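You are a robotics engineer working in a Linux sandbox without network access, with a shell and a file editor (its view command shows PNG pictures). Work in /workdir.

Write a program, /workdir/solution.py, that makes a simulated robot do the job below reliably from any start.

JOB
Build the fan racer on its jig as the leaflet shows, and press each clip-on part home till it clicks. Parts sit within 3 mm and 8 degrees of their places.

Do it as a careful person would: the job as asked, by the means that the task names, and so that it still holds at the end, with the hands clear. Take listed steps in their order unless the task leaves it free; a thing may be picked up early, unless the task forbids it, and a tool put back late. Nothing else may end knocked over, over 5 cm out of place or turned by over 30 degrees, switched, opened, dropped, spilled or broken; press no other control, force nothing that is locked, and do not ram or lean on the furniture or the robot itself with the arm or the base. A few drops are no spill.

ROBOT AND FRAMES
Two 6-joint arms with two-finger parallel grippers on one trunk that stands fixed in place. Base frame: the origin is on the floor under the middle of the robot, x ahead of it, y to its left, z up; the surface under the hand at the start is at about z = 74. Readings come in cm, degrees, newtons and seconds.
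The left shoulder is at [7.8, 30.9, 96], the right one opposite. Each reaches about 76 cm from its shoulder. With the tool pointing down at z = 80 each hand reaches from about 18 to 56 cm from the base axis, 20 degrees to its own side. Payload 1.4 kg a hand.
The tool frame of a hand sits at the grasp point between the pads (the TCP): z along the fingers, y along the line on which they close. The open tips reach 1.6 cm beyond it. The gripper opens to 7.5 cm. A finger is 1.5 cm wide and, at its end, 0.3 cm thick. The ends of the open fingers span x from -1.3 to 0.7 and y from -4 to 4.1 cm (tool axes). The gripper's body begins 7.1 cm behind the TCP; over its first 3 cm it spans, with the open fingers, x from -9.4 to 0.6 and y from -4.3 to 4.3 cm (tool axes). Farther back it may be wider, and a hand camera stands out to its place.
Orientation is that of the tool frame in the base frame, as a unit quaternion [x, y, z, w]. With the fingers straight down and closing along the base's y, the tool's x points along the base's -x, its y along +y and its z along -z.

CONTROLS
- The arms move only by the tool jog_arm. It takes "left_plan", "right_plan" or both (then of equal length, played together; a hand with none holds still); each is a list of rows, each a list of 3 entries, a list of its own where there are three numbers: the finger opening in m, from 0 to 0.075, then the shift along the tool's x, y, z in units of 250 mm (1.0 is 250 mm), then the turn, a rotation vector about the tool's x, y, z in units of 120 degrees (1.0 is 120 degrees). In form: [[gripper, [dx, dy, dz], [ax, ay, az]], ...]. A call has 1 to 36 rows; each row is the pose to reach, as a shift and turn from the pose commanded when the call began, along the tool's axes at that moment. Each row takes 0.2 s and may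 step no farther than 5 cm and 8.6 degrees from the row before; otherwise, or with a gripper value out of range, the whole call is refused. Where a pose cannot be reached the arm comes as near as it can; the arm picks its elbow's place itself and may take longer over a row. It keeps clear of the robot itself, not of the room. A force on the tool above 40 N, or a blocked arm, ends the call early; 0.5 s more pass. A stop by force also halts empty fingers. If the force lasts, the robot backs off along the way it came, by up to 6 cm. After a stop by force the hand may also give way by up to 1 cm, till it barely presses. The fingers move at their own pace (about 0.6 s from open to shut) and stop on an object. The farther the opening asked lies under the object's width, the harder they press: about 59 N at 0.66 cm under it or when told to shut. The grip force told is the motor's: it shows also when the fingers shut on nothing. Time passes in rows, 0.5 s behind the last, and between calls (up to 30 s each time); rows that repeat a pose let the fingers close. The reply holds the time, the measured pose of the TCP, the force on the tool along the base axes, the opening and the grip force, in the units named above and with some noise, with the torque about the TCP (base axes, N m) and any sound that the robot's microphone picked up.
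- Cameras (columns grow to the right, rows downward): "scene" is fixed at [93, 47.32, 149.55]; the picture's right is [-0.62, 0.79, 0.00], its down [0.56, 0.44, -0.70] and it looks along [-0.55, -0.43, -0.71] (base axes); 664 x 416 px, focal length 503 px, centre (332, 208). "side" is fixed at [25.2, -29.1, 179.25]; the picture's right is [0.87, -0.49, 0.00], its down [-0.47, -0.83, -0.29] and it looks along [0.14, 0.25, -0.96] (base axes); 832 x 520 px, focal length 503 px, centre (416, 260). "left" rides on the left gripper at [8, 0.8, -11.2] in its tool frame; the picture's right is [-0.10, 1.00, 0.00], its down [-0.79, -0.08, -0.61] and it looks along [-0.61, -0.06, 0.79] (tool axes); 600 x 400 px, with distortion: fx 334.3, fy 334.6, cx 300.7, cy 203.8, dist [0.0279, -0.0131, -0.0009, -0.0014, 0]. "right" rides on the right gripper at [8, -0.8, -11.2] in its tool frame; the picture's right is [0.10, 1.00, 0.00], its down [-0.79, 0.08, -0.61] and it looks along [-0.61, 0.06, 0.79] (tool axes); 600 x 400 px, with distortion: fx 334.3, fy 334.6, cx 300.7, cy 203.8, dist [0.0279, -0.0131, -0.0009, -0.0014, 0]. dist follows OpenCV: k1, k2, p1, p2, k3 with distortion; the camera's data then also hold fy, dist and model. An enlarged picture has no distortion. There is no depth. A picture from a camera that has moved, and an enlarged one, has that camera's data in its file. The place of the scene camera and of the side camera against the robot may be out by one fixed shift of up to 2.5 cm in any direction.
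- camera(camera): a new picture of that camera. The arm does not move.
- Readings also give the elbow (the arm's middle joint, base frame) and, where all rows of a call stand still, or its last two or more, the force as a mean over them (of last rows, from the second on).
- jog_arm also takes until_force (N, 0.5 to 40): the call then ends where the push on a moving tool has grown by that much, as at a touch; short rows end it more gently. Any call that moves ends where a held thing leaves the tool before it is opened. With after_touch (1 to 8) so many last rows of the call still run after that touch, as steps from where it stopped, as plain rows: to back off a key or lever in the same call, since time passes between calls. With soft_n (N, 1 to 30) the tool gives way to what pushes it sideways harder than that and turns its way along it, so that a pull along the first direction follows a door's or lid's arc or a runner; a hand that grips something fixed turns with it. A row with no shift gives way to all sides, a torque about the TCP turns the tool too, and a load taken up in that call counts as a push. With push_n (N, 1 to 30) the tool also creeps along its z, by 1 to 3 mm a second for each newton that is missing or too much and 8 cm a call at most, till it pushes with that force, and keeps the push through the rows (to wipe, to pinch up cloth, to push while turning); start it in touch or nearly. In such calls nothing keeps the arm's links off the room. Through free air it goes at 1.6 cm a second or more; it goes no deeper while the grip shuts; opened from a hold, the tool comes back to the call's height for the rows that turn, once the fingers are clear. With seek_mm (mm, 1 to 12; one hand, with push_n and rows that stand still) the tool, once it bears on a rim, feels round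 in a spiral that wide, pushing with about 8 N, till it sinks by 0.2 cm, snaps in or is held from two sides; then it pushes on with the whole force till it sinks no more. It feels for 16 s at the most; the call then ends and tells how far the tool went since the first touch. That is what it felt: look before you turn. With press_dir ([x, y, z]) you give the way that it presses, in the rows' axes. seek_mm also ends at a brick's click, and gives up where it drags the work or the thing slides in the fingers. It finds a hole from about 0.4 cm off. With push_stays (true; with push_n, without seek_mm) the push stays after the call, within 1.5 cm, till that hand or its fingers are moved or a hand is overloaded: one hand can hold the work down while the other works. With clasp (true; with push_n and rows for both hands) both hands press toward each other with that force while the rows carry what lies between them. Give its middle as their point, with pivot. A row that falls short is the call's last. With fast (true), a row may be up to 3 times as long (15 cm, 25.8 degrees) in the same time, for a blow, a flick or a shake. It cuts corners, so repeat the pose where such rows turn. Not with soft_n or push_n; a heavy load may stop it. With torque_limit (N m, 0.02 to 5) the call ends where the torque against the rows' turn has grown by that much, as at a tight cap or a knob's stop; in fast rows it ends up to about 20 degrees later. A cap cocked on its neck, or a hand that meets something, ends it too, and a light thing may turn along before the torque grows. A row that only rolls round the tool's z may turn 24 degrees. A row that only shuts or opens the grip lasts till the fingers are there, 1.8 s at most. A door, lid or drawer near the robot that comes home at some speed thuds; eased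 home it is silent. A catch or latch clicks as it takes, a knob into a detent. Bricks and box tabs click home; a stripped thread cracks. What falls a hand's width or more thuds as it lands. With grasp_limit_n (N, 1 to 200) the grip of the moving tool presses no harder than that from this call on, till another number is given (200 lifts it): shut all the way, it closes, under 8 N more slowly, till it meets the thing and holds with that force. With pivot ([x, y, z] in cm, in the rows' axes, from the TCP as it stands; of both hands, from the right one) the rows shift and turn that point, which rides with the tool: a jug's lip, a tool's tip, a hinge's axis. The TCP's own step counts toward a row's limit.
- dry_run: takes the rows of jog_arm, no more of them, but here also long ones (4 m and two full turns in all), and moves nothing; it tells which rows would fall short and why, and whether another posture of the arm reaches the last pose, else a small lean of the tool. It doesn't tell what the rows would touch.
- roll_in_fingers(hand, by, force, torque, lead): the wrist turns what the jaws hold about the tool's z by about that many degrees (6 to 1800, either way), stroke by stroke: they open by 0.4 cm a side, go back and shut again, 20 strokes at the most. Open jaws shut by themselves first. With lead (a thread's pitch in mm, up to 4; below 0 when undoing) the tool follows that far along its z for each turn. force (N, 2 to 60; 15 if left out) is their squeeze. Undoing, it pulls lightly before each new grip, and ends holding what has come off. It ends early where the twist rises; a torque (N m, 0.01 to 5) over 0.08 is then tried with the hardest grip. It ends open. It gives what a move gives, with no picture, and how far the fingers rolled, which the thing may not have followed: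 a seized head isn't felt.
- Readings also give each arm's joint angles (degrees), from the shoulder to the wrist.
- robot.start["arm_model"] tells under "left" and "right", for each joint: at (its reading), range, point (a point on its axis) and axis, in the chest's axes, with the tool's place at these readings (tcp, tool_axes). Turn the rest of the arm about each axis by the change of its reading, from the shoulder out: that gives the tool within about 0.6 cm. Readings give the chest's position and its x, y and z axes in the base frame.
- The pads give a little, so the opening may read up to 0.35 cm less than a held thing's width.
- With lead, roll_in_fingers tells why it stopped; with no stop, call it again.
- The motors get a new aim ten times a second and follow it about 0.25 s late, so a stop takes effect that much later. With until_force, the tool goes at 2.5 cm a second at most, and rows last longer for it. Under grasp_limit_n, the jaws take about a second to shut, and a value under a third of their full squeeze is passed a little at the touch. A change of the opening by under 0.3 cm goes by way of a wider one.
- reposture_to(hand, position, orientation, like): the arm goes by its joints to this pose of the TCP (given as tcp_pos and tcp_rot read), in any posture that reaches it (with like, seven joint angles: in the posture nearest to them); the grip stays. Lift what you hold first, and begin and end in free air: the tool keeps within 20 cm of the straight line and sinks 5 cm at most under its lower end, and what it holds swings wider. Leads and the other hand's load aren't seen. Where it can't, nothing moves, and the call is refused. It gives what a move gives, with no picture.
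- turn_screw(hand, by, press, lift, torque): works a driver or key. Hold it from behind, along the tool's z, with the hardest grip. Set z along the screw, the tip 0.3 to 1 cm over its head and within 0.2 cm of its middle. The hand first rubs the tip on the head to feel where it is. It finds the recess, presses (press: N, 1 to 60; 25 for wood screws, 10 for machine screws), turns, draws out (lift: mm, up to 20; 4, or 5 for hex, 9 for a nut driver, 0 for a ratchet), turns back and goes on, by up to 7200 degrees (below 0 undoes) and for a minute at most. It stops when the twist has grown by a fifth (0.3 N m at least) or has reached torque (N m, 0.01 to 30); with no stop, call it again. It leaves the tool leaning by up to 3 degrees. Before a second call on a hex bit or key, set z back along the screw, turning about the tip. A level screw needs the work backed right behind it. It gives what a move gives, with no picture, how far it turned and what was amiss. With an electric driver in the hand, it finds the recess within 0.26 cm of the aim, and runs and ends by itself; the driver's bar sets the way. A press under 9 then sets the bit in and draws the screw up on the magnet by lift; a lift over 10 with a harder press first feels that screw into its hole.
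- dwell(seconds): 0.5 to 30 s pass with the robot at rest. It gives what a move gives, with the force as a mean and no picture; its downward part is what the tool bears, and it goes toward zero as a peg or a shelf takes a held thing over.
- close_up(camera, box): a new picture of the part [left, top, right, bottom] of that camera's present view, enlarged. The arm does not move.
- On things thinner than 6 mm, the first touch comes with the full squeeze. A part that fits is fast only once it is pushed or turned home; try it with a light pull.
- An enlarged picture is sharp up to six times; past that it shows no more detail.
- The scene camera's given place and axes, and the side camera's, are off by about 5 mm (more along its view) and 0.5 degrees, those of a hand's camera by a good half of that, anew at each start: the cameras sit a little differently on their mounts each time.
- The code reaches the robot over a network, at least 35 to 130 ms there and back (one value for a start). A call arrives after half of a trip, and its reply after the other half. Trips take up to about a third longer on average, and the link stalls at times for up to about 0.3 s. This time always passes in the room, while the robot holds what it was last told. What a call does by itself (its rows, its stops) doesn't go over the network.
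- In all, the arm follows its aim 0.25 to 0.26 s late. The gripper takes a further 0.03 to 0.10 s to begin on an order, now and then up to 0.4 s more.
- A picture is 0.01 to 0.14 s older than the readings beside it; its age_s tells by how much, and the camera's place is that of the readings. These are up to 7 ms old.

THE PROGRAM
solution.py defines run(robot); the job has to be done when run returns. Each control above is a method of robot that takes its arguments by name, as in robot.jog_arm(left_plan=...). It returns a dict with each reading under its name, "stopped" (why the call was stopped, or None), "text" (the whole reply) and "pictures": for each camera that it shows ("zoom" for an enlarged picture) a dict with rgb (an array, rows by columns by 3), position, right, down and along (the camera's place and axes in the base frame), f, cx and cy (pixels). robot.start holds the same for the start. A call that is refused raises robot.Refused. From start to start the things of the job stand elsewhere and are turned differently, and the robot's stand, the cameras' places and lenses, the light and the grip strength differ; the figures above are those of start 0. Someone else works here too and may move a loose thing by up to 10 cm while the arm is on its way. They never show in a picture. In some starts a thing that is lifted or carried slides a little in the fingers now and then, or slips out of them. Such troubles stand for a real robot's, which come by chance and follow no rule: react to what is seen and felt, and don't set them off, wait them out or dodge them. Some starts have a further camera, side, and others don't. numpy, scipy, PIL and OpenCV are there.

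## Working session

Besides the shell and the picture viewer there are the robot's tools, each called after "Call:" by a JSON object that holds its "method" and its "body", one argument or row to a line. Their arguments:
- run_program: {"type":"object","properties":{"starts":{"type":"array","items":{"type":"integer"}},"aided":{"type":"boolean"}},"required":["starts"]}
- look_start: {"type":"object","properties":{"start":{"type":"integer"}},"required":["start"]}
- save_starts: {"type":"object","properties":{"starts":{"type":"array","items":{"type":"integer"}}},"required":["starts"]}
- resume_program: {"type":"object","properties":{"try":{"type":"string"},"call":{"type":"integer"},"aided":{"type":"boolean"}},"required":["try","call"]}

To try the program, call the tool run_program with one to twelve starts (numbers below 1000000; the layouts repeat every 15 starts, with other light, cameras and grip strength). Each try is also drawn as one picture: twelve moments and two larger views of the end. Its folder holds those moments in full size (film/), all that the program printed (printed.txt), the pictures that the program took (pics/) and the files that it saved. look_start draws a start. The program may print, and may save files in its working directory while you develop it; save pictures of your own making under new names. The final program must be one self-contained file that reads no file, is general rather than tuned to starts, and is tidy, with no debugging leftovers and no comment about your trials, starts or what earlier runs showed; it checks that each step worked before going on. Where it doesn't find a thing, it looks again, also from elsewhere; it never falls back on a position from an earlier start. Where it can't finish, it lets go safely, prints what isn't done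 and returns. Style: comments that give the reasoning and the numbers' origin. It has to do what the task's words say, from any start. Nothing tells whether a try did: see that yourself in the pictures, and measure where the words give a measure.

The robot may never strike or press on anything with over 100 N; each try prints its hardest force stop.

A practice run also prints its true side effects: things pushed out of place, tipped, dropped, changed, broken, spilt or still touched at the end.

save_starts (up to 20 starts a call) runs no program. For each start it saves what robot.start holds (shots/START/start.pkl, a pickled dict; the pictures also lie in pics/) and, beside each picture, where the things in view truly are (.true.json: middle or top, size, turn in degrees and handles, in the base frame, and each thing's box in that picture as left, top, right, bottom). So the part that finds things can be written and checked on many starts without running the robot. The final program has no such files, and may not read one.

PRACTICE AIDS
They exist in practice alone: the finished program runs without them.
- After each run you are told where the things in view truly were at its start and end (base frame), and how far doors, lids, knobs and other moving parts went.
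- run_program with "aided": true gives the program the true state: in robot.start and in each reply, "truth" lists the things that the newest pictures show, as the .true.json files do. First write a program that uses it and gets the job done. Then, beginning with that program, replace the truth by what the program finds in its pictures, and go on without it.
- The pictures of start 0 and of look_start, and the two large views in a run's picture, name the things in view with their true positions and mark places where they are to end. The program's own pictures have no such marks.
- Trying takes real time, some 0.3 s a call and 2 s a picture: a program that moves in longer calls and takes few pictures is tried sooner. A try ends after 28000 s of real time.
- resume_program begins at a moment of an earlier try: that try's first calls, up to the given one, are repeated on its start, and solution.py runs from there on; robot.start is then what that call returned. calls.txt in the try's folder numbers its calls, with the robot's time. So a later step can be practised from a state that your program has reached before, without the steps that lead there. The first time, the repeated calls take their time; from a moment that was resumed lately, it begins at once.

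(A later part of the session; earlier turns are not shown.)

View /workdir/dev/v.png

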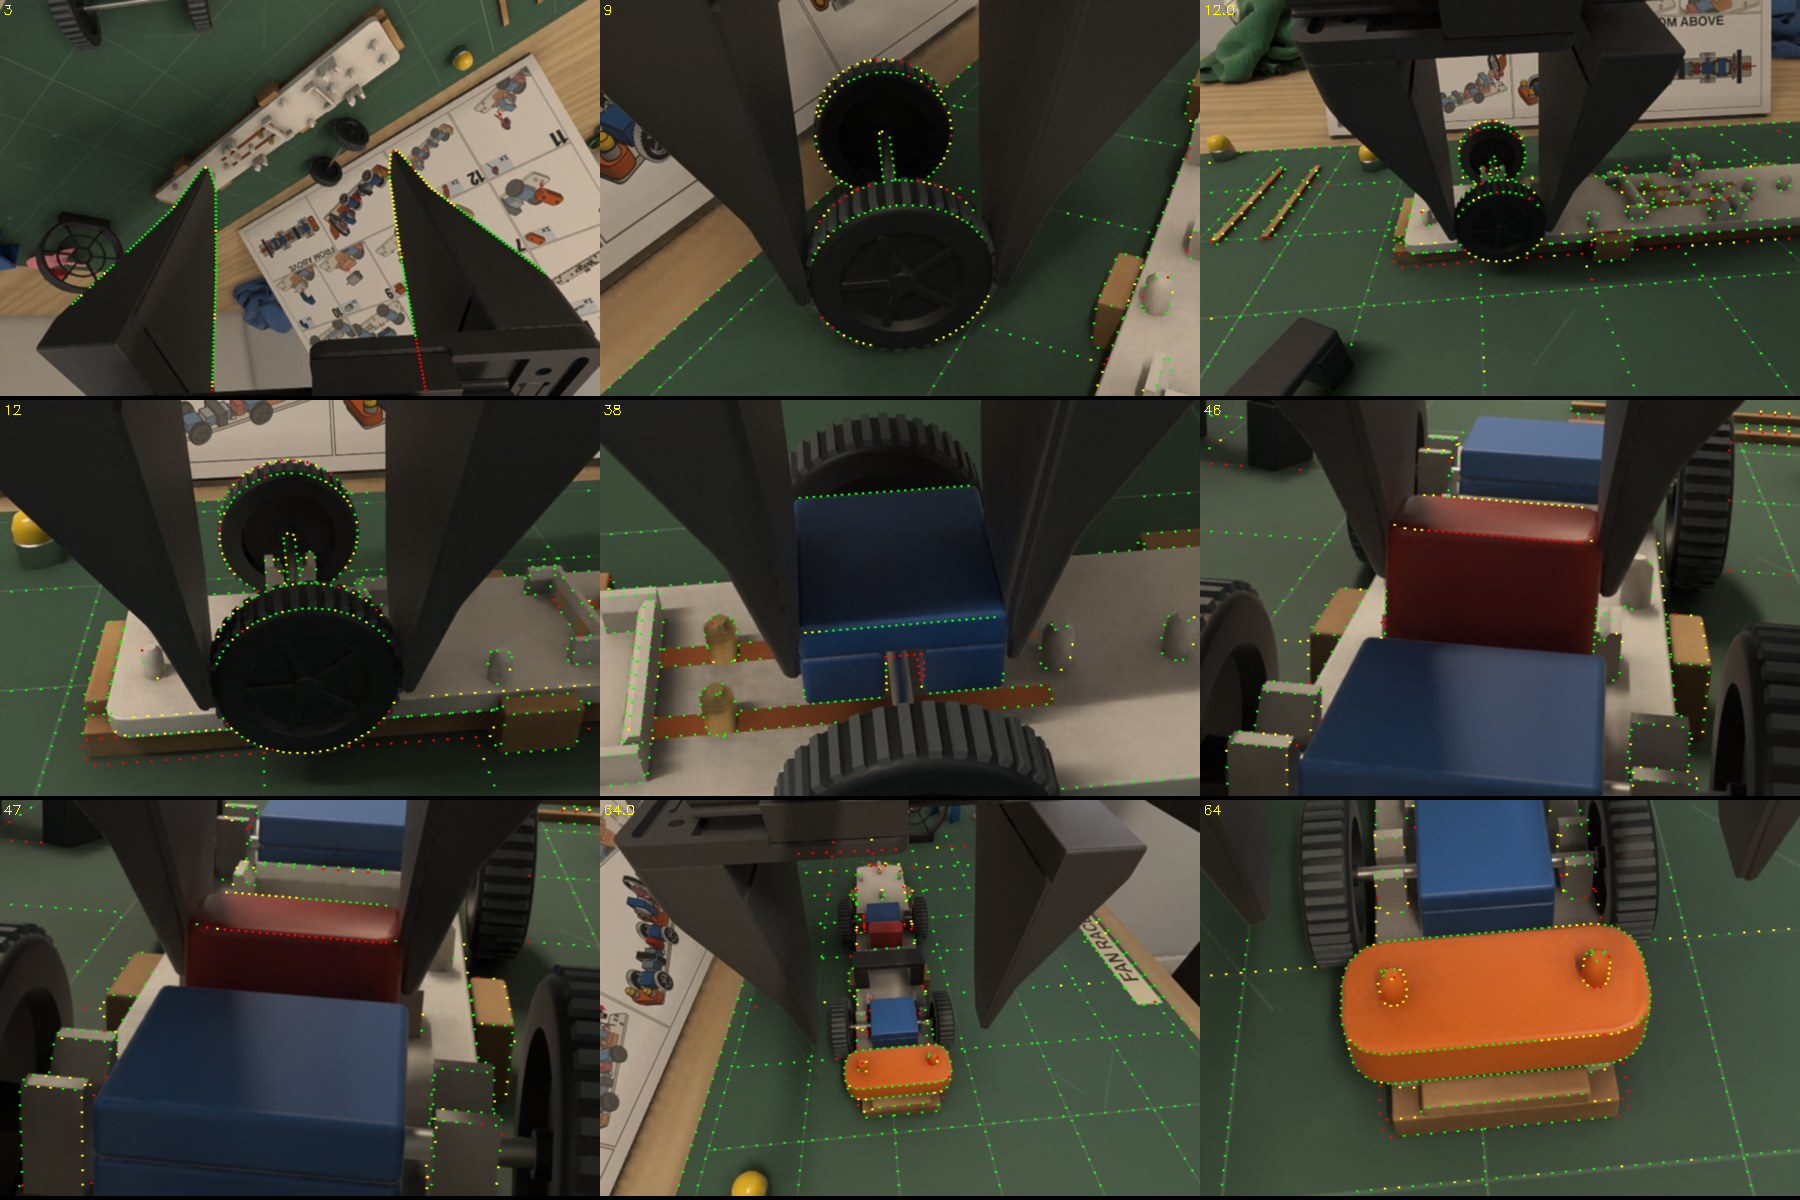

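```bash
cd /workdir && wc -l src/*.py dev/*.py && ls runs | tail -5
```

```text
   180 src/a_geo.py
   174 src/b_models.py
    46 src/b_parts.py
   351 src/c_fit.py
   235 src/d_arm.py
   233 src/e_plan.py
   170 src/g_bench.py
    90 src/h_job.py
    70 dev/base.py
    19 dev/camerr.py
    31 dev/dbg.py
    20 dev/dv.py
    21 dev/e1.py
    33 dev/e2.py
    13 dev/fitkin.py
    42 dev/kin.py
    34 dev/kin0.py
    62 dev/lib.py
    18 dev/mont.py
    13 dev/plot.py
   120 dev/pm.py
    32 dev/rect.py
    37 dev/sf.py
    14 dev/sheet.py
    15 dev/stitch.py
    10 dev/t1.py
    13 dev/t10.py
    10 dev/t11.py
    18 dev/t12.py
     7 dev/t13.py
    10 dev/t14.py
    20 dev/t15.py
    28 dev/t2.py
    49 dev/t3.py
    28 dev/t4.py
    11 dev/t5.py
    10 dev/t6.py
    27 dev/t7.py
    30 dev/t8.py
    19 dev/t9.py
    12 dev/truths.py
     7 dev/w.py
    22 dev/x1.py
    33 dev/x2.py
  2437 total
010_start0
010_start1
011_start0
011_start1
012_start12
```

```bash
cd /workdir && cat src/a_geo.py src/b_models.py
```

```text
import time
from functools import cached_property, lru_cache
from itertools import product

import cv2
import numpy as np
from scipy.spatial import ConvexHull
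from scipy.spatial.transform import Rotation

# ---------------------------------------------------------------------------------------------
# Geometry. Lengths are in cm, poses are 4 x 4 matrices.
# ---------------------------------------------------------------------------------------------
EX, EY, EZ = np.eye(3)
rad, deg = np.radians, np.degrees
norm = np.linalg.norm


def unit(v):
    v = np.asarray(v, float)
    return v / np.maximum(norm(v, axis=-1, keepdims=True), 1e-12)


def rotv(v):
    """The rotation matrix of a rotation vector (radians)."""
    return cv2.Rodrigues(np.asarray(v, float))[0]


def logr(R):
    """The rotation vector of a rotation matrix."""
    return Rotation.from_matrix(R[:3, :3]).as_rotvec()


def pose(R=None, p=(0, 0, 0)):
    T = np.eye(4)
    if R is not None:
        T[:3, :3] = R
    T[:3, 3] = p
    return T


def shift(x, y, z):
    return pose(None, (x, y, z))


def turn(axis, degrees):
    return pose(rotv(unit(axis) * rad(degrees)))


def inv(T):
    return pose(T[:3, :3].T, -T[:3, :3].T @ T[:3, 3])


def apply(T, points):
    return np.asarray(points, float) @ T[:3, :3].T + T[:3, 3]


def moved(T, v):
    """T shifted by v along the outer axes."""
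    return pose(T[:3, :3], T[:3, 3] + v)


def nudged(T, twist):
    """T turned about its own origin by twist[:3] and shifted by twist[3:], in the outer axes."""
    return pose(rotv(twist[:3]) @ T[:3, :3], T[:3, 3] + twist[3:])


def gap(A, B):
    """The twist that nudges B to A."""
    return np.r_[logr(A[:3, :3] @ B[:3, :3].T), A[:3, 3] - B[:3, 3]]


def apart(A, B):
    """How far two poses differ, in cm and degrees."""
    g = gap(A, B)
    return norm(g[3:]), deg(norm(g[:3]))


def skew(v):
    return np.array([[0, -v[2], v[1]], [v[2], 0, -v[0]], [-v[1], v[0], 0]])


def aligning(a, b):
    """The least rotation that takes the direction a to the direction b."""
    c = np.cross(a, b)
    if norm(c) < 1e-9 and np.dot(a, b) < 0:
        return rotv(unit(np.cross(a, [0.31, 0.55, 0.77])) * np.pi)
    return rotv(unit(c) * np.arctan2(norm(c), np.dot(a, b)))


class Piece:
    """A convex solid of one paint: the hull of some points, grown by a rounding radius. A smooth one
    stands for a curved surface and shows no creases."""

    def __init__(self, points, paint, rounding=0.0, trust=1.0, smooth=False):
        points = np.asarray(points, float)
        hull = ConvexHull(points)
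        same = np.abs(hull.equations[:, None] - hull.equations[None]).max(2) < 1e-5
        firsts, face = np.unique(same.argmax(1), return_inverse=True)
        self.normals = hull.equations[firsts, :3]
        self.levels = rounding - hull.equations[firsts, 3]
        edges = [(*np.delete(hull.simplices[i], k), face[i], face[j])
                 for i, others in enumerate(hull.neighbors) for k, j in enumerate(others)
                 if i < j and face[i] != face[j]]
        edges = np.array(edges)
        self.ends = points[edges[:, :2]]
        self.sides = edges[:, 2:]
        self.corners = points[hull.vertices]
        self.middle = (self.corners.min(0) + self.corners.max(0)) / 2
        self.radius = norm(self.corners - self.middle, axis=1).max() + 1.8 * rounding
        self.paint, self.rounding, self.trust, self.smooth = paint, rounding, trust, smooth


def box(xs, ys, zs, paint, rounding=0.0, trust=1.0):
    spans = [(min(s) + rounding, max(s) - rounding) for s in (xs, ys, zs)]
    return Piece(list(product(*spans)), paint, rounding, trust)


def slab(half_x, half_y, corner, zs, paint, rounding=0.0, at=(0, 0), facets=3):
    """An upright block whose plan has round corners."""
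    arc = rad(np.linspace(0, 90, facets + 1))
    plan = [(sx * (half_x - corner + (corner - rounding) * np.cos(a)) + at[0],
             sy * (half_y - corner + (corner - rounding) * np.sin(a)) + at[1])
            for a in arc for sx in (-1, 1) for sy in (-1, 1)]
    return Piece([(x, y, z) for x, y in plan for z in (zs[0] + rounding, zs[1] - rounding)], paint, rounding)


def lathe(profile, axis, at, paint, facets=20, trust=1.0, smooth=False):
    """A convex solid of revolution from (height, radius) pairs along the axis with that number."""
    arc = np.arange(facets) * 2 * np.pi / facets
    fair = 2 / (1 + np.cos(np.pi / facets))     # so that the facets lie as far in as the corners lie out
    points = [(h, r * fair * np.cos(a), r * fair * np.sin(a)) for h, r in profile for a in arc]
    return Piece(np.roll(points, axis, axis=1) + at, paint, trust=trust, smooth=smooth)


def prism(outline, axis, span, paint, rounding=0.0, trust=1.0):
    """An outline in the two other axes (in their natural order), drawn out along the axis with that number."""
    return Piece([np.insert(np.array(p, float), axis, h) for p in outline for h in span], paint, rounding, trust)


def cast(origin, rays, solids):
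    """What each ray meets first among solids, a list of (pieces, pose): its range, the solid's
    number (-1 for none), the piece's paint and the normal there."""
    n = len(rays)
    reach, who = np.full(n, 1e4), np.full(n, -1)
    paint, normal = np.full(n, -1), np.zeros((n, 3))
    for number, (pieces, T) in enumerate(solids):
        o, d = (origin - T[:3, 3]) @ T[:3, :3], rays @ T[:3, :3]
        to = np.array([p.middle for p in pieces]) - o
        clear = (to ** 2).sum(1) - np.array([p.radius for p in pieces]) ** 2
        near = (d @ to.T > np.sqrt(np.maximum(clear, 0))) | (clear < 0)
        for k in np.flatnonzero(near.any(0)):
            piece, which = pieces[k], np.flatnonzero(near[:, k])
            slope = d[which] @ piece.normals.T
            t = (piece.levels - piece.normals @ o) / np.where(np.abs(slope) < 1e-9, 1e-9, slope)
            entry = np.where(slope < 0, t, -1e9)
            face, first = entry.argmax(1), entry.max(1)
            hit = (first < np.where(slope < 0, 1e9, t).min(1)) & (first > 0) & (first < reach[which])
            which = which[hit]
            reach[which], who[which], paint[which] = first[hit], number, piece.paint
            normal[which] = piece.normals[face[hit]] @ T[:3, :3].T
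    return reach, who, paint, normal


def skyline(pieces, T, xs, ys):
    """The height of the top of some pieces at the pose T over a grid; -inf beside them."""
    top = np.full((len(xs), len(ys)), -np.inf, np.float32)
    for piece in pieces:
        corners, normals = apply(T, piece.corners), piece.normals @ T[:3, :3].T
        rows, columns = (slice(*np.searchsorted(line, (c.min() - piece.rounding, c.max() + piece.rounding)))
                         for line, c in zip((xs, ys), corners.T))
        room = piece.levels + normals @ T[:3, 3] - xs[rows, None, None] * normals[:, 0] - ys[columns, None] * normals[:, 1]
        upward = normals[:, 2] > -1e-6
        heights = room / np.where(upward, np.maximum(normals[:, 2], 1e-6), normals[:, 2])
        high, low = heights[..., upward].min(-1), heights[..., ~upward].max(-1)
        top[rows, columns] = np.maximum(top[rows, columns], np.where(low <= high, high, -np.inf))
    return top


def corners_of(pieces):
    return np.vstack([p.corners + p.rounding * np.sign(p.corners - p.middle) for p in pieces])

# ---------------------------------------------------------------------------------------------
# Models
# ---------------------------------------------------------------------------------------------
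# Each paint's usual tone in the pictures (log red/green, log blue/green, log brightness), and how much
# each of the three varies with light and shade.
PAINTS = dict(
    MAT=((-0.23, -0.19, 4.32), (0.05, 0.04, 0.35)), WOOD=((0.17, -0.29, 4.86), (0.07, 0.09, 0.4)),
    BOARD=((0.25, -0.38, 4.1), (0.07, 0.07, 0.6)), WHITE=((0.05, -0.08, 5.05), (0.05, 0.05, 0.4)),
    LABEL=((0.08, -0.16, 5.1), (0.05, 0.05, 0.4)), COPPER=((0.54, -0.46, 4.3), (0.1, 0.1, 0.4)),
    BRASS=((0.2, -0.45, 4.5), (0.07, 0.12, 0.4)), BLACK=((0.0, -0.04, 3.7), (0.07, 0.06, 0.55)),
    BLUE=((-0.43, 0.38, 4.3), (0.12, 0.07, 0.5)), ORANGE=((0.66, -0.76, 4.3), (0.1, 0.17, 0.4)),
    RED=((1.02, -0.16, 4.0), (0.17, 0.08, 0.5)), YELLOW=((0.21, -1.18, 4.66), (0.05, 0.2, 0.35)),
    PINK=((0.49, 0.07, 5.0), (0.1, 0.05, 0.35)), STEEL=((-0.02, -0.06, 4.6), (0.09, 0.09, 0.55)),
    CHROME=((-0.2, -0.2, 4.05), (0.18, 0.1, 0.5)), PRINT=((-0.28, 0.22, 4.4), (0.26, 0.2, 0.5)),
    HIDDEN=((0.03, -0.07, 3.8), (0.07, 0.07, 0.55)), ROOM=((0.05, -0.08, 4.6), (0.25, 0.25, 0.9)))
(MAT, WOOD, BOARD, WHITE, LABEL, COPPER, BRASS, BLACK, BLUE, ORANGE, RED, YELLOW, PINK, STEEL, CHROME, PRINT,
 HIDDEN, ROOM) = range(len(PAINTS))
TONES, PLAY = np.array(list(PAINTS.values())).swapaxes(0, 1)

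# All sizes below were measured by fitting these shapes to close views of the kit. A part's frame is the
# one it has on the car: x toward the rear, z up, the origin in the middle of its underside.
BOTH = (-1, 1)
TABLE_Z, MAT_Z, PLATE_Z = 74.0, 75.2, 76.6
MAT_HALF = np.array([15.95, 36.9])
AXLES = (-9.0, 2.0)
WHEEL, MOTOR_RADIUS, GUARD_MIDDLE = 1.86, 1.38, 4.39


def peg(x, y, paint=WHITE, z=0.0, tall=0.8):
    return lathe([(z, 0.245), (z + tall - 0.18, 0.245), (z + tall, 0.12)], 2, (x, y, 0), paint, 12)


def wall(inner, out, thick, tall, axis, span, paint, lip=0.17, slope=0.23):
    """An upright wall whose inner top edge is chamfered; out is 1 or -1, tall its two heights."""
    foot, top = tall
    section = ((0, foot), (thick, foot), (thick, top), (thick - lip, top), (0, top - slope))
    return prism([(inner + out * u, z) for u, z in section], axis, span, paint)


def mat_model():
    """The mat with its label and rails on the table. The origin is the middle of its top."""
    xs, ys = np.outer(MAT_HALF, BOTH)
    pieces = [box(xs, ys, (-0.03, 0), MAT), box(xs, ys, (-1.2, -0.03), BOARD, trust=0),
              box((-15.54, -13.55), (-7.45, 7.45), (-0.02, 0.005), LABEL),
              box((-19, 70), (-75, 60), (-3, -1.2), WOOD, trust=0)]
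    return pieces + [box((4.74, 12.3), (y - 0.21, y + 0.21), (0, 0.37), BOARD, trust=0.5) for y in (21.21, 23.73, 29.74, 32.28)]


def chassis_model():
    """The chassis on its jig. The origin is the middle of the plate's top."""
    pieces = [slab(13.42, 2.41, 0.53, (-0.58, 0), WHITE, 0.04), box((-14, 14), (-2.4, 2.4), (-1.4, -0.58), BOARD, trust=0.3)]
    pieces += [peg(x, 0) for x in (4.6, 6.6, 11.5, 12.55)]
    for s in BOTH:
        pieces.append(box((s * 13.45, s * 14.02), (-1.61, 1.61), (-0.58, -0.17), BOARD, 0.03, 0.5))
        pieces += [box((x - 0.9, x + 0.9), (s * 2.44, s * 3.0), (-1.4, -0.17), BOARD, 0.03, 0.5) for x in (-3.7, 7.8)]
        pieces += [peg(-12.4, s * 0.9), peg(-4.5, s * 1.93), peg(-0.7, s * 0.7, BRASS), peg(10, s * 2.0)]
        pieces.append(box((-2.03, 4.39), (s * 0.51, s * 0.89), (-0.1, 0.005), COPPER))
        for a in AXLES:
            pieces += [peg(a + s * 0.9, 0), box((a - 0.18, a + 0.18), (s * 1.7, s * 2.31), (0, 0.44), WHITE)]
            pieces += [wall(a + t * 0.18, t, 0.48, (0, 1.2), 1, (s * 1.7, s * 2.31), WHITE, 0.23, 0.36) for t in BOTH]
        end = -4.525 + s * 2.475     # the battery's bay
        pieces.append(wall(end, s, 0.31, (0, 0.7), 1, (-1.35, 1.35), WHITE))
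        pieces += [wall(t * 1.35, t, 0.31, (0, 0.7), 0, (end + s * 0.31, end - s * 0.6), WHITE) for t in BOTH]
    return pieces


def wheels_model():
    """Its origin is the middle of the axle."""
    tyres = [lathe([(s * 2.61, WHEEL), (s * 3.47, WHEEL)], 1, (0, 0, 0), BLACK, 24) for s in BOTH]
    return tyres + [lathe([(-2.61, 0.15), (2.61, 0.15)], 1, (0, 0, 0), STEEL, 10)]


def battery_model():
    top, inside = (1.56, 1.684), (-1.29, 1.29)
    return [box((-2.43, 2.11), (-1.32, 1.32), (0, 1.68), PRINT, 0.1),
            box((-2.4, -1.11), inside, top, WHITE, 0.05), box((1.67, 2.08), inside, top, WHITE, 0.05),
            box((2, 2.114), (-1.22, 1.22), (0.1, 1.58), BLACK, trust=0),
            box((-2.434, -2.3), (-1.22, 1.22), (0.1, 1.58), CHROME, trust=0),
            *(lathe([(2.11, r), (2.44, r)], 0, (0, y, 0.84), STEEL, 8, 0.2) for y, r in ((-0.65, 0.27), (0.65, 0.37)))]


def bridge(half_x, half_y, tall, inner, under, paint):
    """A bar on two legs."""
    xs = (-half_x, half_x)
    legs = [box(xs, (s * inner, s * half_y), (0, under + 0.1), paint, 0.05) for s in BOTH]
    return [box(xs, (-half_y, half_y), (under, tall), paint, 0.05)] + legs


def keeper_model():
    legs = [box((s * 0.25, s * 1.395), (-1.4, 1.4), (0, 0.95), BLUE, 0.06) for s in BOTH]
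    return [box((-1.395, 1.395), (-1.4, 1.4), (0.85, 1.49), BLUE, 0.06)] + legs


def bumper_model():
    return [slab(1.2, 2.89, 0.82, (0, 1.25), ORANGE, 0.06)] + [peg(0, s * 1.9, ORANGE, 1.25, 0.75) for s in BOTH]


def lamp_model():
    dome = [(0.95, 0.71), (1.26, 0.7), (1.6, 0.59), (1.78, 0.33)]
    return [lathe([(0, 0.75), (0.95, 0.75)], 2, (0, 0, 0), CHROME), lathe(dome, 2, (0, 0, 0), YELLOW, smooth=True)]


def pylon_model():
    pieces = [slab(1.8, 1.29, 0.25, (0, 1.15), ORANGE, 0.06, facets=2),
              box((-1.17, 1.17), (-0.84, 0.84), (1.05, 2.7), ORANGE, 0.08), box((-2.26, 2.26), (-1.74, 1.74), (2.63, 3.0), ORANGE)]
    for s in BOTH:
        pieces += [wall(s * 1.43, s, 0.31, (3.0, 4.0), 0, (-2.26, 2.26), ORANGE),
                   wall(s * 1.95, s, 0.31, (3.0, 3.55), 1, (-1.43, 1.43), ORANGE),
                   box((-1.25, 1.25), (s * 1.74, s * 2.1), (2.75, 3.05), ORANGE, trust=0.3)]
        pieces += [wall(t * 0.93, t, 0.32, (3.05, 4.0), 1, (s * 1.74, s * 2.1), ORANGE, 0.1) for t in BOTH]
    return pieces


def motor_model():
    """Its origin is the middle of the can; the shaft points along x."""
    r, at = MOTOR_RADIUS, (0, 0, 0)
    return [lathe([(-1.885, r - 0.06), (-1.825, r), (1.825, r), (1.885, r - 0.06)], 0, at, STEEL, 24),
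            lathe([(-2.16, 0.49), (2.14, 0.49)], 0, at, STEEL, 12), lathe([(2.14, 0.115), (3.3, 0.115)], 0, at, STEEL, 10)]


def propeller_model():
    """Its z runs along the hub, from the mouth of the hole to the nose. A station of a blade is its
    radius, its two edges and their heights."""
    stations = ((0.4, 0.5, -0.4, 0.88, 0.2), (1.0, 1.04, -0.77, 0.9, 0.12), (1.6, 1.3, -0.96, 0.89, 0.12),
                (2.2, 1.35, -1.0, 0.87, 0.14), (2.8, 1.16, -0.8, 0.79, 0.2), (3.39, 0.7, -0.23, 0.65, 0.38))
    rims = np.array([[(r, y, z + skin) for y, z in ((a, za), (b, zb)) for skin in (-0.03, 0.03)] for r, a, b, za, zb in stations])
    blades = [Piece(apply(turn(EZ, angle), rims[k:k + 2].reshape(-1, 3)), PINK, smooth=True)
              for angle in (63.3, 183.3, 303.3) for k in range(len(rims) - 1)]
    return [lathe([(0, 0.6), (0.9, 0.56), (1.0, 0.45)], 2, (0, 0, 0), PINK, 14)] + blades


def guard_model():
    """The spokes lie in its rear face."""
    def ring(radii, xs, count, trust):
        fair, step = 2 / (1 + np.cos(np.pi / count)), 2 * np.pi / count
        return [prism([(fair * r * np.sin(a), GUARD_MIDDLE - fair * r * np.cos(a)) for r in radii for a in (k * step, (k + 1) * step)],
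                      0, xs, BLACK, trust=trust) for k in range(count)]

    rear = (0.3, 0.59)
    spoke = np.array([(0, r, w) for r in (0.95, 3.72) for w in (-0.09, 0.09)])
    spokes = [prism(apply(turn(EX, 60 * k), spoke)[:, 1:] + (0, GUARD_MIDDLE), 0, rear, BLACK, trust=0.3) for k in range(6)]
    rings = ring((3.71, 3.97), (-0.59, 0.59), 24, 1) + ring((2.15, 2.33), rear, 12, 0.2) + ring((0.72, 0.96), rear, 8, 0.2)
    return [box((-0.59, 0.59), (-2.41, 2.41), (0, 1.07), BLACK, 0.04)] + rings + spokes


def fin_model():
    blade = [(-0.9, 1.1), (0.9, 1.1), (2.38, 3.4), (2.38, 7.25), (0.35, 7.25), (-0.9, 4.37)]
    return [slab(1.06, 0.8, 0.32, (0, 1.15), ORANGE, 0.06, facets=2), prism(blade, 1, (-0.1, 0.1), ORANGE)]


SHAPES = dict(
    wheels=wheels_model(), keeper=keeper_model(), battery=battery_model(), bumper=bumper_model(), lamp=lamp_model(),
    jumper=[slab(0.7, 1.3, 0.35, (0, 1.97), RED, 0.1)], strap=bridge(0.8, 2.41, 2.15, 1.46, 1.8, BLACK),
    pylon=pylon_model(), motor=motor_model(), clamp=bridge(0.9, 2.1, 2.97, 1.76, 2.67, BLUE),
    propeller=propeller_model(), guard=guard_model(), fin=fin_model())
MAT_SHAPE, CHASSIS_SHAPE = mat_model(), chassis_model()
MAT_LINES = np.array([[(x, -36, 0), (x, 36, 0)] for x in range(-15, 16, 5)] + [[(-15, y, 0), (15, y, 0)] for y in range(-35, 36, 5)], float)
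CHASSIS_ON_MAT = shift(4.52, 0.02, PLATE_Z - MAT_Z) @ turn(EZ, -90)
MOTOR_ON_MAT = shift(10.0, -30.37, MOTOR_RADIUS) @ turn(EZ, -90)
PROPELLER_ON_MAT = shift(0.5, -30.47, 1.0) @ turn(EZ, -90)
GUARD_ON_MAT = shift(-0.48, -21.98, 0) @ turn(EZ, -90)

# A finger's sections from its tip back: z, the x of its slanting edge, and how far its inner and its
# outer face lie outside the opening. Its straight edge is at x = 0.6.
TIP = 1.6
FINGER = np.array([(TIP, -0.58, 0.01, 0.31), (-1.08, -3.0, 0.09, 0.78), (-5, -6.7, 0.45, 2.38), (-7.2, -9.4, 0.6, 2.9)])


def fingers_model(opening, paint, grown=0.0):
    r = 0.06
    sections = [[(x, opening / 2 + y, min(z, TIP - r)) for x in (back + r, 0.6 - r) for y in (inner + r, outer - r)]
                for z, back, inner, outer in FINGER]
    return [Piece(np.vstack(sections[k:k + 2]) * (1, s, 1), paint, r + grown, trust=k < 2, smooth=True) for s in BOTH for k in range(3)]
```

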